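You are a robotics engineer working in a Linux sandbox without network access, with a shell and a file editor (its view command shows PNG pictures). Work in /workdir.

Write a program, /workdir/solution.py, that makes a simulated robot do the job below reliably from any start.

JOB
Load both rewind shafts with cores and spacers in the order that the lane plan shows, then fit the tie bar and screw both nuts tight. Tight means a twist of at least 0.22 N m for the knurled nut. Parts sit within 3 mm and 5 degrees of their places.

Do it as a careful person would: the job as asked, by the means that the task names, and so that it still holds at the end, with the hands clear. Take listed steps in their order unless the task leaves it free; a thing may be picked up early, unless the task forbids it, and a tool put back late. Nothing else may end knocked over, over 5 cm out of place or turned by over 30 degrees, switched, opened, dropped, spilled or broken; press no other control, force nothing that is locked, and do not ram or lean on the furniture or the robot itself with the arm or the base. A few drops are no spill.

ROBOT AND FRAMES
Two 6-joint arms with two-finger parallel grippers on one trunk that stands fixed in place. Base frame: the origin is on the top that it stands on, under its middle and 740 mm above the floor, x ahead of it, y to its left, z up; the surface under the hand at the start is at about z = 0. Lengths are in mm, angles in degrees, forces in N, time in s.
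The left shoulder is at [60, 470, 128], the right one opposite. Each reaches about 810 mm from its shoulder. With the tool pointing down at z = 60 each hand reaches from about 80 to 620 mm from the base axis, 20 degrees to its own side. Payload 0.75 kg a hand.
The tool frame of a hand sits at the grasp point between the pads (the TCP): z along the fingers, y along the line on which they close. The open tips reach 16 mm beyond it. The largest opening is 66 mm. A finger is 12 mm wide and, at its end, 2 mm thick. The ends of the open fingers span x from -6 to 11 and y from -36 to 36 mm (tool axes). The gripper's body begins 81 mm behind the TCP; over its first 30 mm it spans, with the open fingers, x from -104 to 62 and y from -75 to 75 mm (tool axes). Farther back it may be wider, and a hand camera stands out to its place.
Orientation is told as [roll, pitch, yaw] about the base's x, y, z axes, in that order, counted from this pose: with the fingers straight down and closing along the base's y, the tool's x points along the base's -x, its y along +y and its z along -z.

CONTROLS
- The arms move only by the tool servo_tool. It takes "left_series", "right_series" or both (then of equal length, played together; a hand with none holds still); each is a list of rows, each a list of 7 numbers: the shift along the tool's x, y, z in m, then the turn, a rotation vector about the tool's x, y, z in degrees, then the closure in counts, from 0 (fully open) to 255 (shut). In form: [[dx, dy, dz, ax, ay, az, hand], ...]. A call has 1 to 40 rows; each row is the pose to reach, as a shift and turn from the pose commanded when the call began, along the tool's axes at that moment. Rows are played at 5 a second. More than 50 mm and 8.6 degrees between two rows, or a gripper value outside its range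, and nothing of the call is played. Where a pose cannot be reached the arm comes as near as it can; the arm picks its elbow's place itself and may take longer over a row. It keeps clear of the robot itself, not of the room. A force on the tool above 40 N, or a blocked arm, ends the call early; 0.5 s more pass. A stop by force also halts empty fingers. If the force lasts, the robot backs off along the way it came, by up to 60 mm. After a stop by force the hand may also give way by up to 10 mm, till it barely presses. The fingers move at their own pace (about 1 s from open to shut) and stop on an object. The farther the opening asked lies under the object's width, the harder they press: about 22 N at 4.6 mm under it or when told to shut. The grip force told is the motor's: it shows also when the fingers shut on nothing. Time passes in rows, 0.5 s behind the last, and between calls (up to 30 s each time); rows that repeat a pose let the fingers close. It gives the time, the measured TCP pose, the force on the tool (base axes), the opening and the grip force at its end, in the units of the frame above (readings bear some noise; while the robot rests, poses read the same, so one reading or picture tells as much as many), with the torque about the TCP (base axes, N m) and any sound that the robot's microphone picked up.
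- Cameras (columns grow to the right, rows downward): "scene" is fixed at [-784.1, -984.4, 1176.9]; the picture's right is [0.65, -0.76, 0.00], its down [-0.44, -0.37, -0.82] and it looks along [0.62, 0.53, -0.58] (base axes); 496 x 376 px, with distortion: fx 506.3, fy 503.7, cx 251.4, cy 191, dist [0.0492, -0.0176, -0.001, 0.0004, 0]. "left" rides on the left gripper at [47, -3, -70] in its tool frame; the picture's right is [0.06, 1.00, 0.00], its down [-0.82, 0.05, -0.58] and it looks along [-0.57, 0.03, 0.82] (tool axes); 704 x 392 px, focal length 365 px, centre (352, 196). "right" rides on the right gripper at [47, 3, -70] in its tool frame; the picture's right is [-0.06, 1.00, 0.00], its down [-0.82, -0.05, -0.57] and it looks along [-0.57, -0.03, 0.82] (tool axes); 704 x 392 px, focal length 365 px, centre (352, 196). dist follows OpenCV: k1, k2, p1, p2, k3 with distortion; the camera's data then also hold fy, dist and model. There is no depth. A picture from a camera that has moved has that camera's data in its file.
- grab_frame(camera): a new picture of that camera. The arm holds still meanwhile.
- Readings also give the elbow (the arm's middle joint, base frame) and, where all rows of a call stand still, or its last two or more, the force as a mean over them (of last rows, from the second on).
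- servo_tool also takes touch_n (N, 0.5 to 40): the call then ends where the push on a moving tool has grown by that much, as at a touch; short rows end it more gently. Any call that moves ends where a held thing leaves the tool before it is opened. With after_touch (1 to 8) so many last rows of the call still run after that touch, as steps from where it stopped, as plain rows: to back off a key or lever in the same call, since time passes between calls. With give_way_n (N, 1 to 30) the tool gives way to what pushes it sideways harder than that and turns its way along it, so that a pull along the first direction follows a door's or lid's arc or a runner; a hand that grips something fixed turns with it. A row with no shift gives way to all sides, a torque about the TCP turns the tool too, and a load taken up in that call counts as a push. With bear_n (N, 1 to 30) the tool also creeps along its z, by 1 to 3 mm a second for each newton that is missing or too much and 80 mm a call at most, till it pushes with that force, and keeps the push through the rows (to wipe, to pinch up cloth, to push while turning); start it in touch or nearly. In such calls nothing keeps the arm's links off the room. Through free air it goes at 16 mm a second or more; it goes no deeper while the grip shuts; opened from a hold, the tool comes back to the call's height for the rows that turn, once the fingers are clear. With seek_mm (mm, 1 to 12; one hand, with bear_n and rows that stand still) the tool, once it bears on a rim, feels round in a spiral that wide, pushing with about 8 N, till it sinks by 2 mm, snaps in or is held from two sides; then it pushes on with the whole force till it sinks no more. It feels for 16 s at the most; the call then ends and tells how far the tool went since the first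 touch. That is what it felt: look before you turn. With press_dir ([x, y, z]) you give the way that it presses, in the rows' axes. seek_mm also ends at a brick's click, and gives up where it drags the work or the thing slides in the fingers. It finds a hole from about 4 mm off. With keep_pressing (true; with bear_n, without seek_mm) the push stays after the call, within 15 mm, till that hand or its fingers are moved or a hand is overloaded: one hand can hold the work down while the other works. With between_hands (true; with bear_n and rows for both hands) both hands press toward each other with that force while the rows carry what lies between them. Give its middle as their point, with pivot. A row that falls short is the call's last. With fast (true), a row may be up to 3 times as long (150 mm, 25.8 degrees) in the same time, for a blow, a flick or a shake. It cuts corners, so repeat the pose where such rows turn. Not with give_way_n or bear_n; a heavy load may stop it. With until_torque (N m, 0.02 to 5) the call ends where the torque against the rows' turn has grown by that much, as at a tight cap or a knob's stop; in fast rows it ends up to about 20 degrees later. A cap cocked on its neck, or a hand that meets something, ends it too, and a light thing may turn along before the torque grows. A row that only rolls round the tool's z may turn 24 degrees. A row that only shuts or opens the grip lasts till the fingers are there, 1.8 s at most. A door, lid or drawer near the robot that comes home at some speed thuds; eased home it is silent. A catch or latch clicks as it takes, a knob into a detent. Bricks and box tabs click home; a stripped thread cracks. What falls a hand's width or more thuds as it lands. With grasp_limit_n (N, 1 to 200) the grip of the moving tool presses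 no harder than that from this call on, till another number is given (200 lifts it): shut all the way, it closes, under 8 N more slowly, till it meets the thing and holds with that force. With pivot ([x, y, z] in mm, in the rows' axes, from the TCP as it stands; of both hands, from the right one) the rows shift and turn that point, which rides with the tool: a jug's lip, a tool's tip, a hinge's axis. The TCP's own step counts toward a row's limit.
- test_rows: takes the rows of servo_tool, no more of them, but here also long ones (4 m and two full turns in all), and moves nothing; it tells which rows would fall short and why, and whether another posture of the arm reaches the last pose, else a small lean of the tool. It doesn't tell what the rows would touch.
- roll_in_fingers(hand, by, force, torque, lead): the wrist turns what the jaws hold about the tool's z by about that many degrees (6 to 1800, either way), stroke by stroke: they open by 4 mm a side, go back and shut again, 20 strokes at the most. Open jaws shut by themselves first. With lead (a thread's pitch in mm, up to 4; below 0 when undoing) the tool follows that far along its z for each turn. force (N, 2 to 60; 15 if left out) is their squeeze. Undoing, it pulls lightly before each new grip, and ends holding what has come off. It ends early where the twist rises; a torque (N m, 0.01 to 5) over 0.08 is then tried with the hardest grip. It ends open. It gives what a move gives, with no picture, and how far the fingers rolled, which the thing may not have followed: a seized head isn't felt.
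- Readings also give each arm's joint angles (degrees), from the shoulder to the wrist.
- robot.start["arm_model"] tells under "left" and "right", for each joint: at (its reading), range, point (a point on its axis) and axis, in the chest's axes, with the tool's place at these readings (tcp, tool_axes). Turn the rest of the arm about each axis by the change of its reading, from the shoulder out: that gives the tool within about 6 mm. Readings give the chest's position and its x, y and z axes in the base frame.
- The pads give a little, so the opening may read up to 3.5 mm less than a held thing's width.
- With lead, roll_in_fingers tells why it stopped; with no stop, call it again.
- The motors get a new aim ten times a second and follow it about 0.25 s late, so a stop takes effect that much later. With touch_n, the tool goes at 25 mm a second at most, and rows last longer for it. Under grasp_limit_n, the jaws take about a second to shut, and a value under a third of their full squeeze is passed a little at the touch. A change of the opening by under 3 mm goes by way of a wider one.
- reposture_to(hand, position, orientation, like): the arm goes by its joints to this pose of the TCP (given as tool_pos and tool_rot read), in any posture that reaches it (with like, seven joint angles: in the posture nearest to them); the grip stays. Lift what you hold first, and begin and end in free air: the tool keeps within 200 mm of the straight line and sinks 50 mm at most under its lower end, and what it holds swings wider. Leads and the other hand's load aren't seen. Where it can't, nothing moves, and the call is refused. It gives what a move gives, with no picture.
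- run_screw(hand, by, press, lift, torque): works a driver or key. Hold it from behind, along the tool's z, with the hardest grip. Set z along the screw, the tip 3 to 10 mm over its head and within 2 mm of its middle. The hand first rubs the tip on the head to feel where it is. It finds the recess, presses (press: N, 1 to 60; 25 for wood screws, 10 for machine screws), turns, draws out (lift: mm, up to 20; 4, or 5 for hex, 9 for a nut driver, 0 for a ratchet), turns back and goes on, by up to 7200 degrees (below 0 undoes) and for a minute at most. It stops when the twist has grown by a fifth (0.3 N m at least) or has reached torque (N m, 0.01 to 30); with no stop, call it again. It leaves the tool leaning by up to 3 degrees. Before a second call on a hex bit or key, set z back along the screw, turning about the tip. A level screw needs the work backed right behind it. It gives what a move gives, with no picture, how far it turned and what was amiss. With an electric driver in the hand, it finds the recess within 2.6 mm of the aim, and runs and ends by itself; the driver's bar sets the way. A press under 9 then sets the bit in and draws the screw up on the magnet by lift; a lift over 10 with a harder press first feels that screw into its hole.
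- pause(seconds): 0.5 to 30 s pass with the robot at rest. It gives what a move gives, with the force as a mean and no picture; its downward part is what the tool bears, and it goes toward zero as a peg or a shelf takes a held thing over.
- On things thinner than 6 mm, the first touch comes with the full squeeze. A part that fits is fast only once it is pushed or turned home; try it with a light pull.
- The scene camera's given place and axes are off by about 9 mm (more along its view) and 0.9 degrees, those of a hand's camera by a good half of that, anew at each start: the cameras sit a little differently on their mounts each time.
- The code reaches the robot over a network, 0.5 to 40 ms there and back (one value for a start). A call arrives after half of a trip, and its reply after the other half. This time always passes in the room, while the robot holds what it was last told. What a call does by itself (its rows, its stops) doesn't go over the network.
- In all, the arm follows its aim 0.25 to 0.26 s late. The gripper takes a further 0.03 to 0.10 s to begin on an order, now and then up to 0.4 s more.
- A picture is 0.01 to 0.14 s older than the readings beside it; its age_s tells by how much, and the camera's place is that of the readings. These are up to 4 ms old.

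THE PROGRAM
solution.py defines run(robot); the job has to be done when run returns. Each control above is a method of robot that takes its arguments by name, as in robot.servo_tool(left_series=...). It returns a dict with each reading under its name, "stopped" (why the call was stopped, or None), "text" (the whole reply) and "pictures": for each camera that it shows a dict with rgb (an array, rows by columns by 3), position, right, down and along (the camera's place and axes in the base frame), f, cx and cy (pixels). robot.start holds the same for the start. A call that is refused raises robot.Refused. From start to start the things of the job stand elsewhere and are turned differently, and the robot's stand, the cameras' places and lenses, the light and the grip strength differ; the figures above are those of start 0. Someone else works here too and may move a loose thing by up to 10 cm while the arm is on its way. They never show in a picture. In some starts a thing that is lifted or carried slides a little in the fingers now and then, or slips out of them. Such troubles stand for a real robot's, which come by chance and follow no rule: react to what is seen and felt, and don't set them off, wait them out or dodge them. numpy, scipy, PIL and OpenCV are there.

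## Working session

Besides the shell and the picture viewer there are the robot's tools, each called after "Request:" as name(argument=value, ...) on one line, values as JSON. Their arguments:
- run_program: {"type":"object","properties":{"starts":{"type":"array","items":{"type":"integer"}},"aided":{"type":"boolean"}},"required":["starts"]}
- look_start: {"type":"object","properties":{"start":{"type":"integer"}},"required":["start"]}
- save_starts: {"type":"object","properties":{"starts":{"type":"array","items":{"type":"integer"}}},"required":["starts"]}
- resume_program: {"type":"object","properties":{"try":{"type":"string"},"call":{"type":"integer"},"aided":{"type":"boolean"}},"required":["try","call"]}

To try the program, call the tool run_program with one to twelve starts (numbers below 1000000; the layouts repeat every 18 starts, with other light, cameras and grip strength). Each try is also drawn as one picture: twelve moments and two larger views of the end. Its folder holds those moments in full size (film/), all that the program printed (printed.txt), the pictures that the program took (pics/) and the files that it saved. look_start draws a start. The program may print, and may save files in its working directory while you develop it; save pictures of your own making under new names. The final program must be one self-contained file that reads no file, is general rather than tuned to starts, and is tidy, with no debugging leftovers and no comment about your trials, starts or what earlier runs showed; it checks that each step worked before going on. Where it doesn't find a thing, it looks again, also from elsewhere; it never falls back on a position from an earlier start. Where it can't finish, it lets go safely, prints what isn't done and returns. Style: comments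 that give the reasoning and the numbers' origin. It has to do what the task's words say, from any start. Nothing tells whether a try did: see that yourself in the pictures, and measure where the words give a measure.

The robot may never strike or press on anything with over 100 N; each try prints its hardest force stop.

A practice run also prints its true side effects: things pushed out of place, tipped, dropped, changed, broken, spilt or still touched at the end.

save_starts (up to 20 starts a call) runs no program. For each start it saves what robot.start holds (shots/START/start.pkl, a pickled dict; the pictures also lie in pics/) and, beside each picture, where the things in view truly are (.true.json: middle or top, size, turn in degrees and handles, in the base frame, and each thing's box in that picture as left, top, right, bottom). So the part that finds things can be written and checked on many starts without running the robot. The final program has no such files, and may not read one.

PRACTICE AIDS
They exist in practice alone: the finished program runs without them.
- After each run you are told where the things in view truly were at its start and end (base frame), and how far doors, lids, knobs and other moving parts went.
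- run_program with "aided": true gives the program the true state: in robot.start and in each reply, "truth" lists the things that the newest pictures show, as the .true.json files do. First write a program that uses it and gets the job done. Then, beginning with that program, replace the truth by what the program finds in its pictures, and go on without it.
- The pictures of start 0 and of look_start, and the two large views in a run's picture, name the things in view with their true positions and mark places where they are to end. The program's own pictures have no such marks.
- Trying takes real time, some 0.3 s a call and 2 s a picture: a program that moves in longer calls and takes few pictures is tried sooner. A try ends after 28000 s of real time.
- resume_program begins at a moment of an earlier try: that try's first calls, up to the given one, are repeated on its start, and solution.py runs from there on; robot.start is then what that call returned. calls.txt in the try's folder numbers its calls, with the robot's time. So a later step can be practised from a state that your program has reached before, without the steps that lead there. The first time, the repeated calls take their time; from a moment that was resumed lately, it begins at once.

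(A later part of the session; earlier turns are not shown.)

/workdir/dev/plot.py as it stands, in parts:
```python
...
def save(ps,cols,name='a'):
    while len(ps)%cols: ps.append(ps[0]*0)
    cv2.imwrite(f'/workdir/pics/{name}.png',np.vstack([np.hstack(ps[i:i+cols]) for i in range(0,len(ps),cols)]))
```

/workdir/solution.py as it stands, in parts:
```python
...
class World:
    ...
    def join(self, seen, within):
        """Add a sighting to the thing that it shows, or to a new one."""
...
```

View /tmp/s426.png

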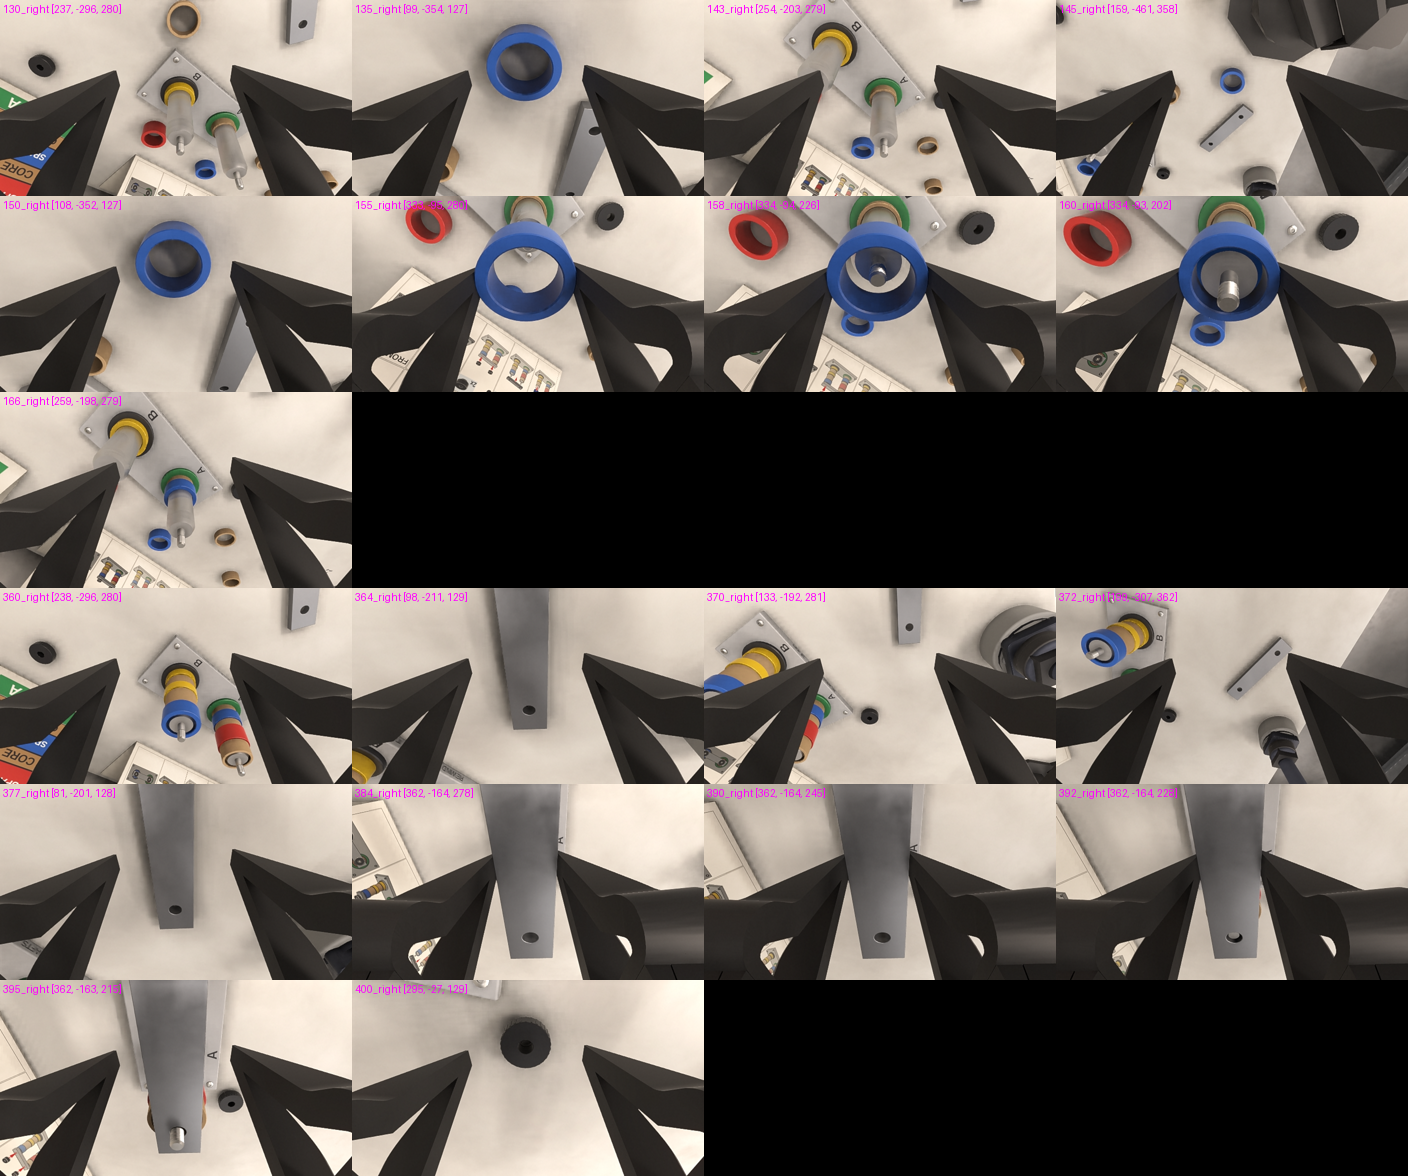

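View /tmp/s427.png

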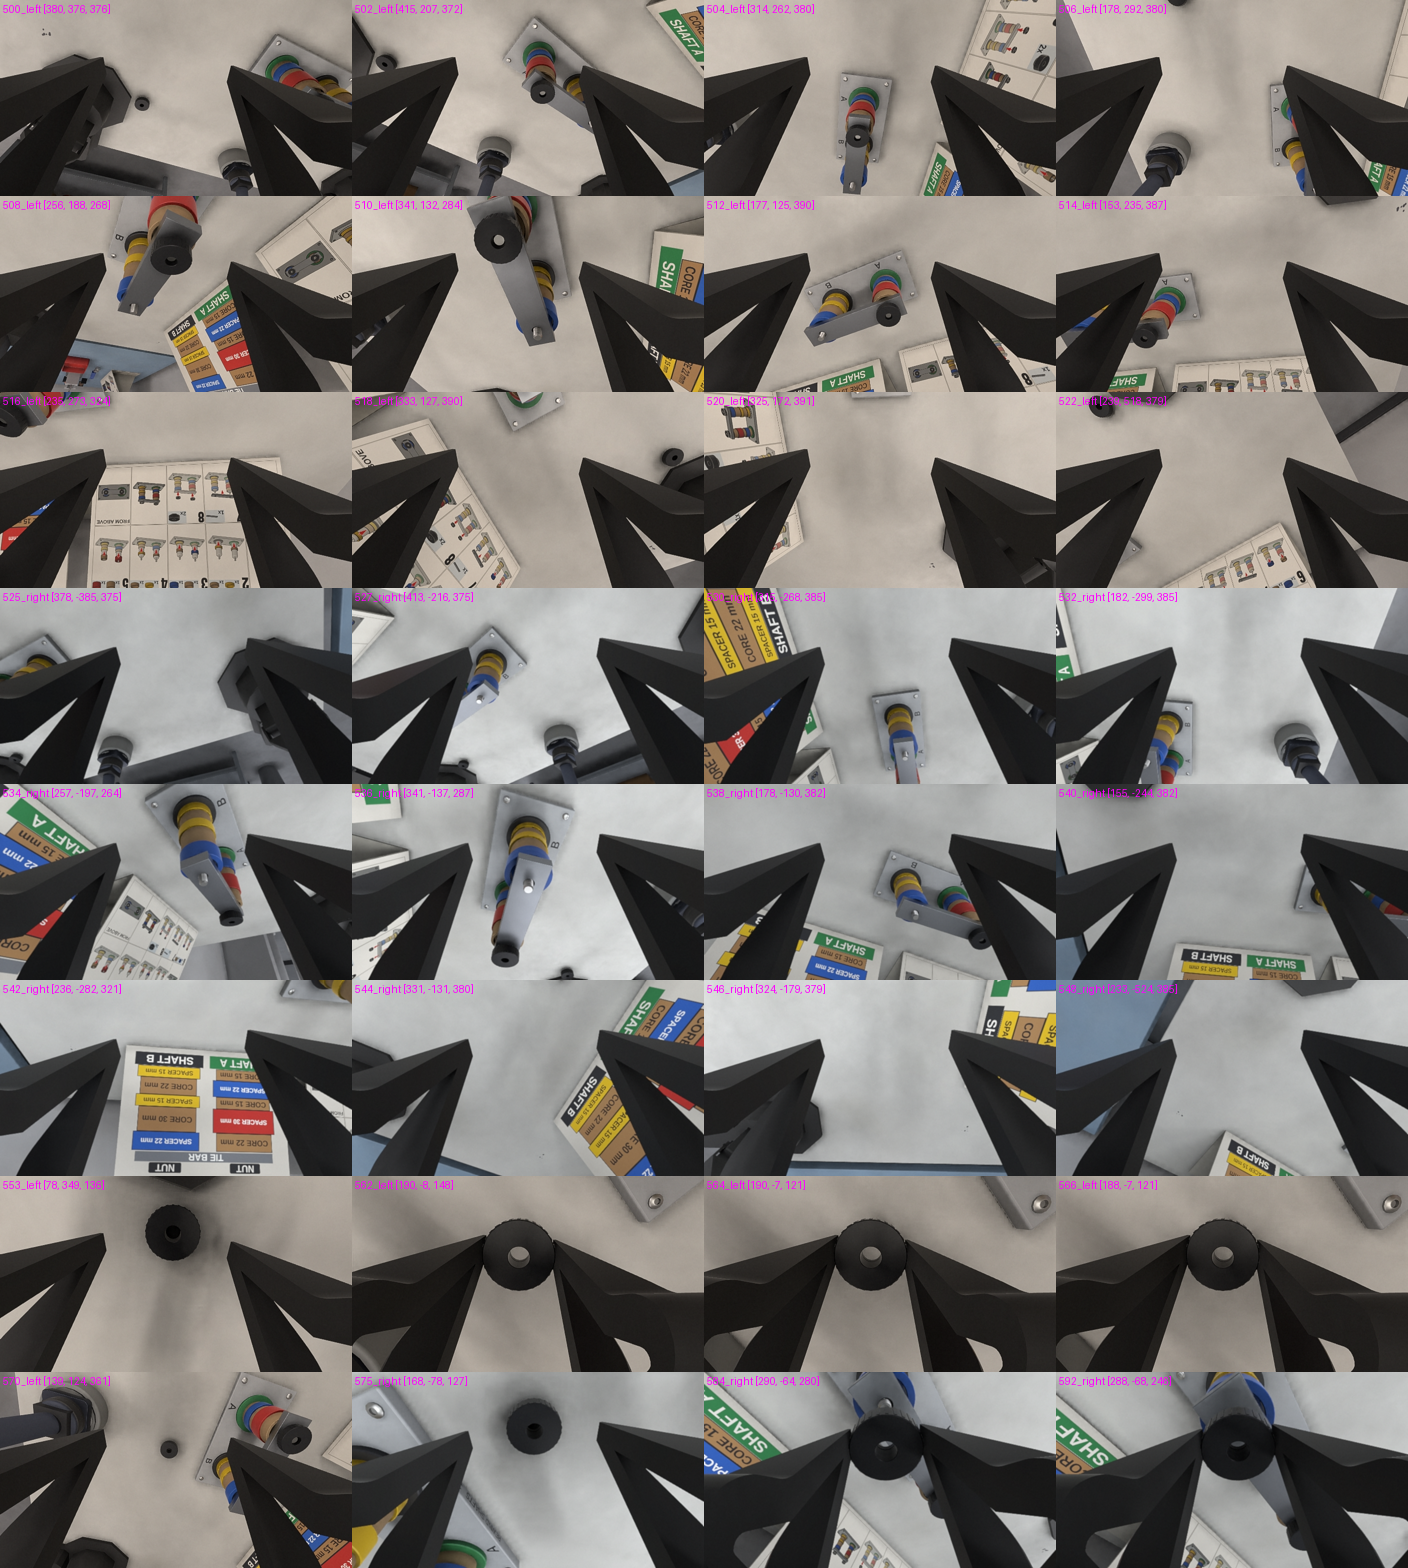

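View /tmp/s434.png

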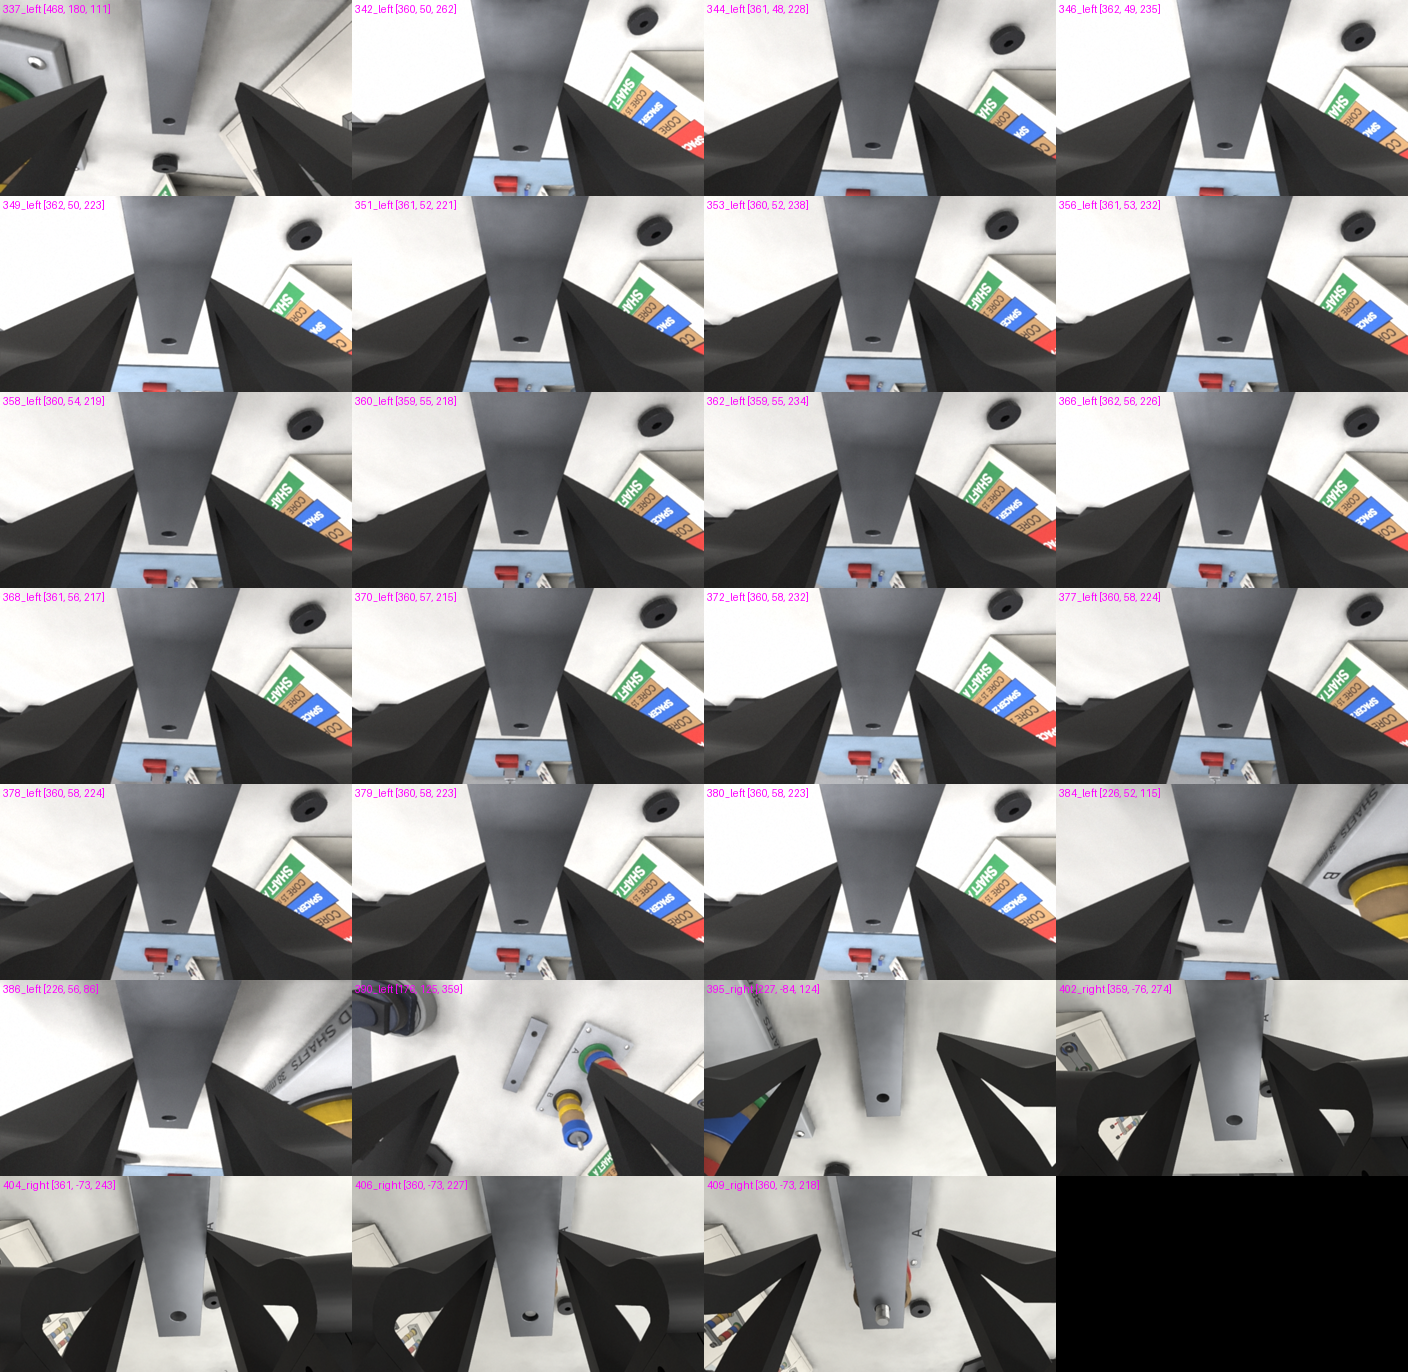

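```bash
cd /workdir && python3 - <<'EOF'
import glob, json, re
from PIL import Image, ImageDraw
rows=[]
for d in sorted(glob.glob('/workdir/runs/05[67]_*')):
    fs=[f for f in sorted(glob.glob(d+'/pics/*.png'), key=lambda f:int(f.split('/')[-1].split('_')[0])) if not f.split('/')[-1].startswith('000')][25:]
    P=[json.load(open(f[:-3]+'json'))['position'] for f in fs]
    s=''.join('L' if p[2]<160 else ('H' if p[2]>320 else ('m' if p[2]<268 else 'r')) for p in P)
    for m in re.finditer(r'(?<!L)LHL',s):
        rows.append((d[-3:],fs[m.start():m.start()+4]))
w,h=352,196
W=Image.new('RGB',(w*4,h*len(rows)))
for r,(n,fs) in enumerate(rows):
    for i,f in enumerate(fs):
        im=Image.open(f).convert('RGB').resize((w,h)); ImageDraw.Draw(im).text((3,3),n+' '+f.split('/')[-1],fill=(255,0,255)); W.paste(im,(i*w,r*h))
W.save('/tmp/b.png')
ds=sorted(glob.glob('/workdir/runs/057_*'))
print(Image.open(ds[0]+'/film.png').size)
EOF
grep -n -i "start [0-9]\|trial\|earlier run\|dbg\|open(\|pickle\|imwrite\|truth" solution.py | head; grep -n "^import\|^from\|print(" solution.py; md5sum solution.py runs/057_start435/solution.py
```

```text
(1280, 1000)
10:import itertools
11:from collections import Counter, namedtuple
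12:from contextlib import suppress
13:from functools import cache, partial
15:import cv2
16:import numpy as np
17:from numpy.linalg import norm
18:from scipy.ndimage import gaussian_filter1d
19:from scipy.optimize import least_squares
20:from scipy.spatial.transform import Rotation
1498:        print(f'Stopped: {trouble}. Not done: {", ".join(name for name, _ in steps)}.')
62477d07a4e372deb0c6d9c46b1196aa  solution.py
62477d07a4e372deb0c6d9c46b1196aa  runs/057_start435/solution.py
```

View /tmp/b.png

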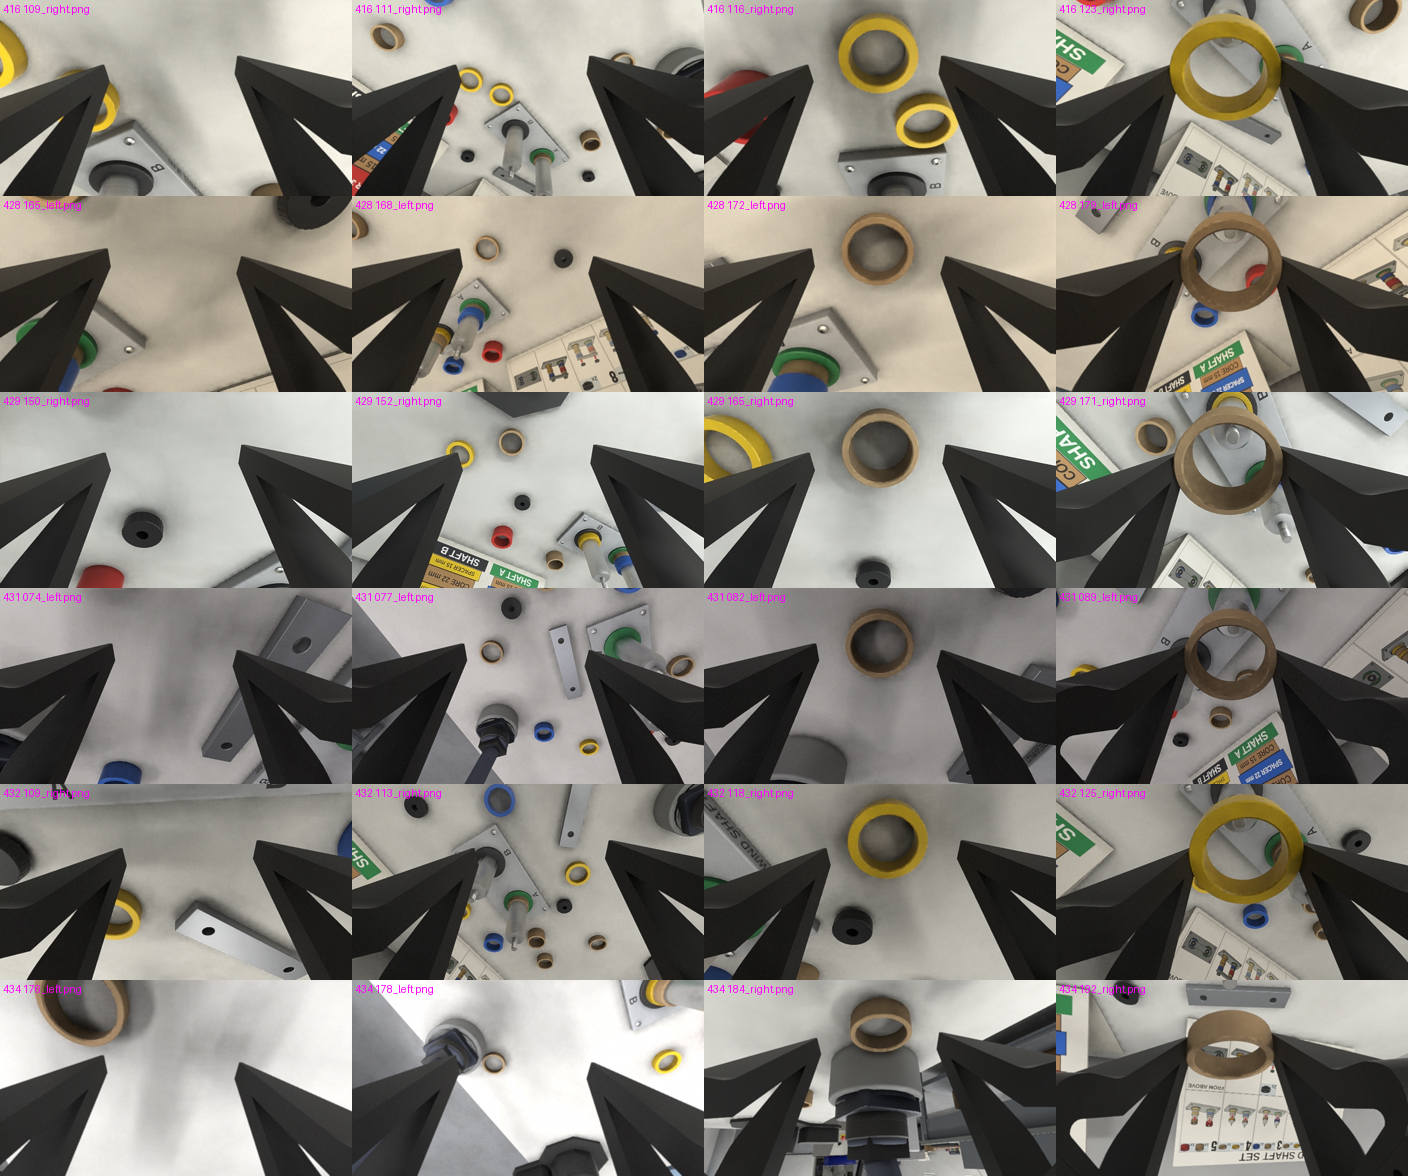

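View /workdir/runs/057_start434/film.png

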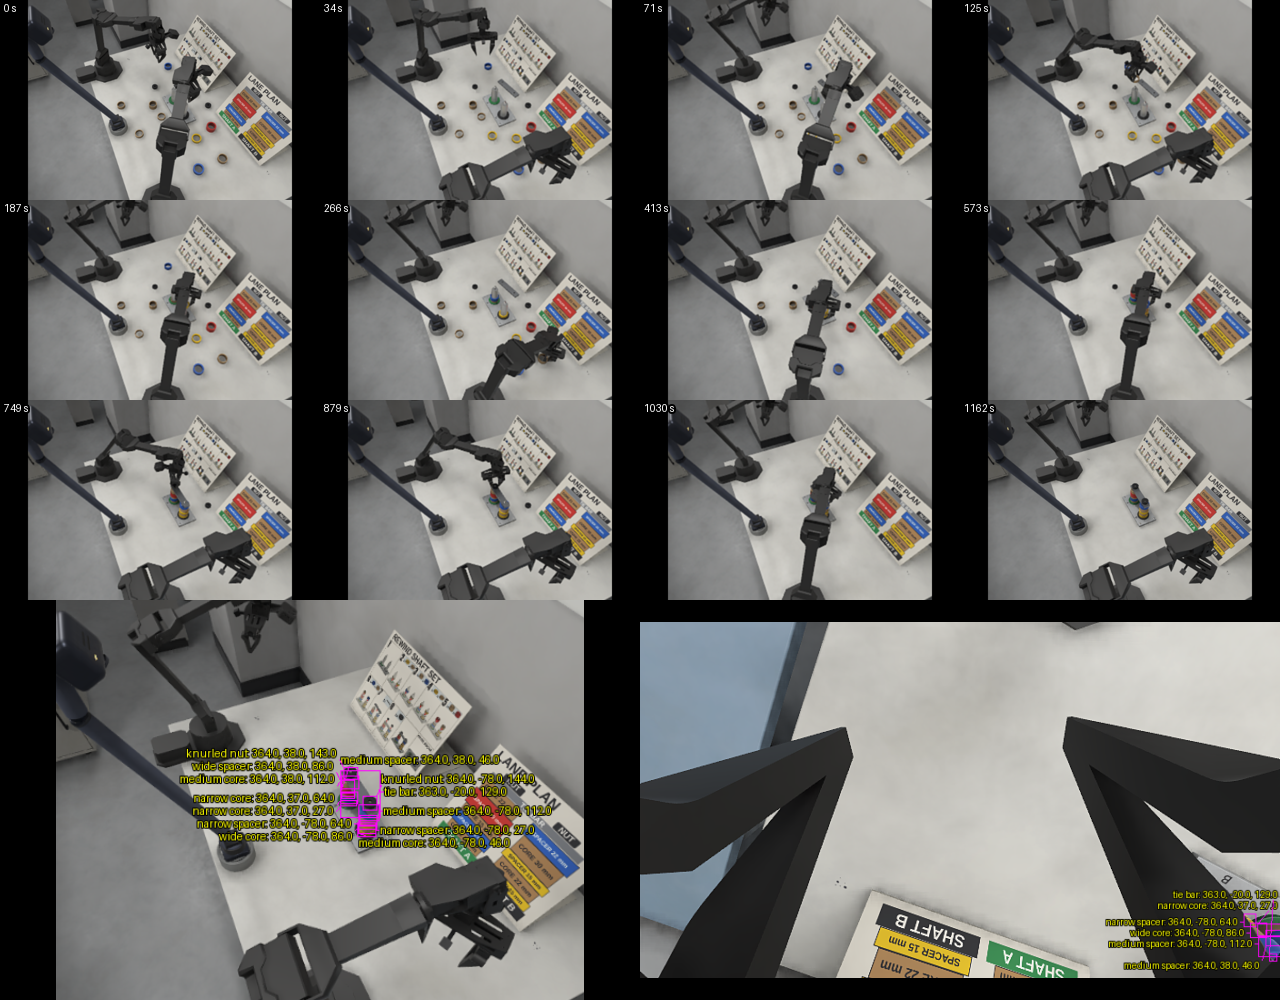

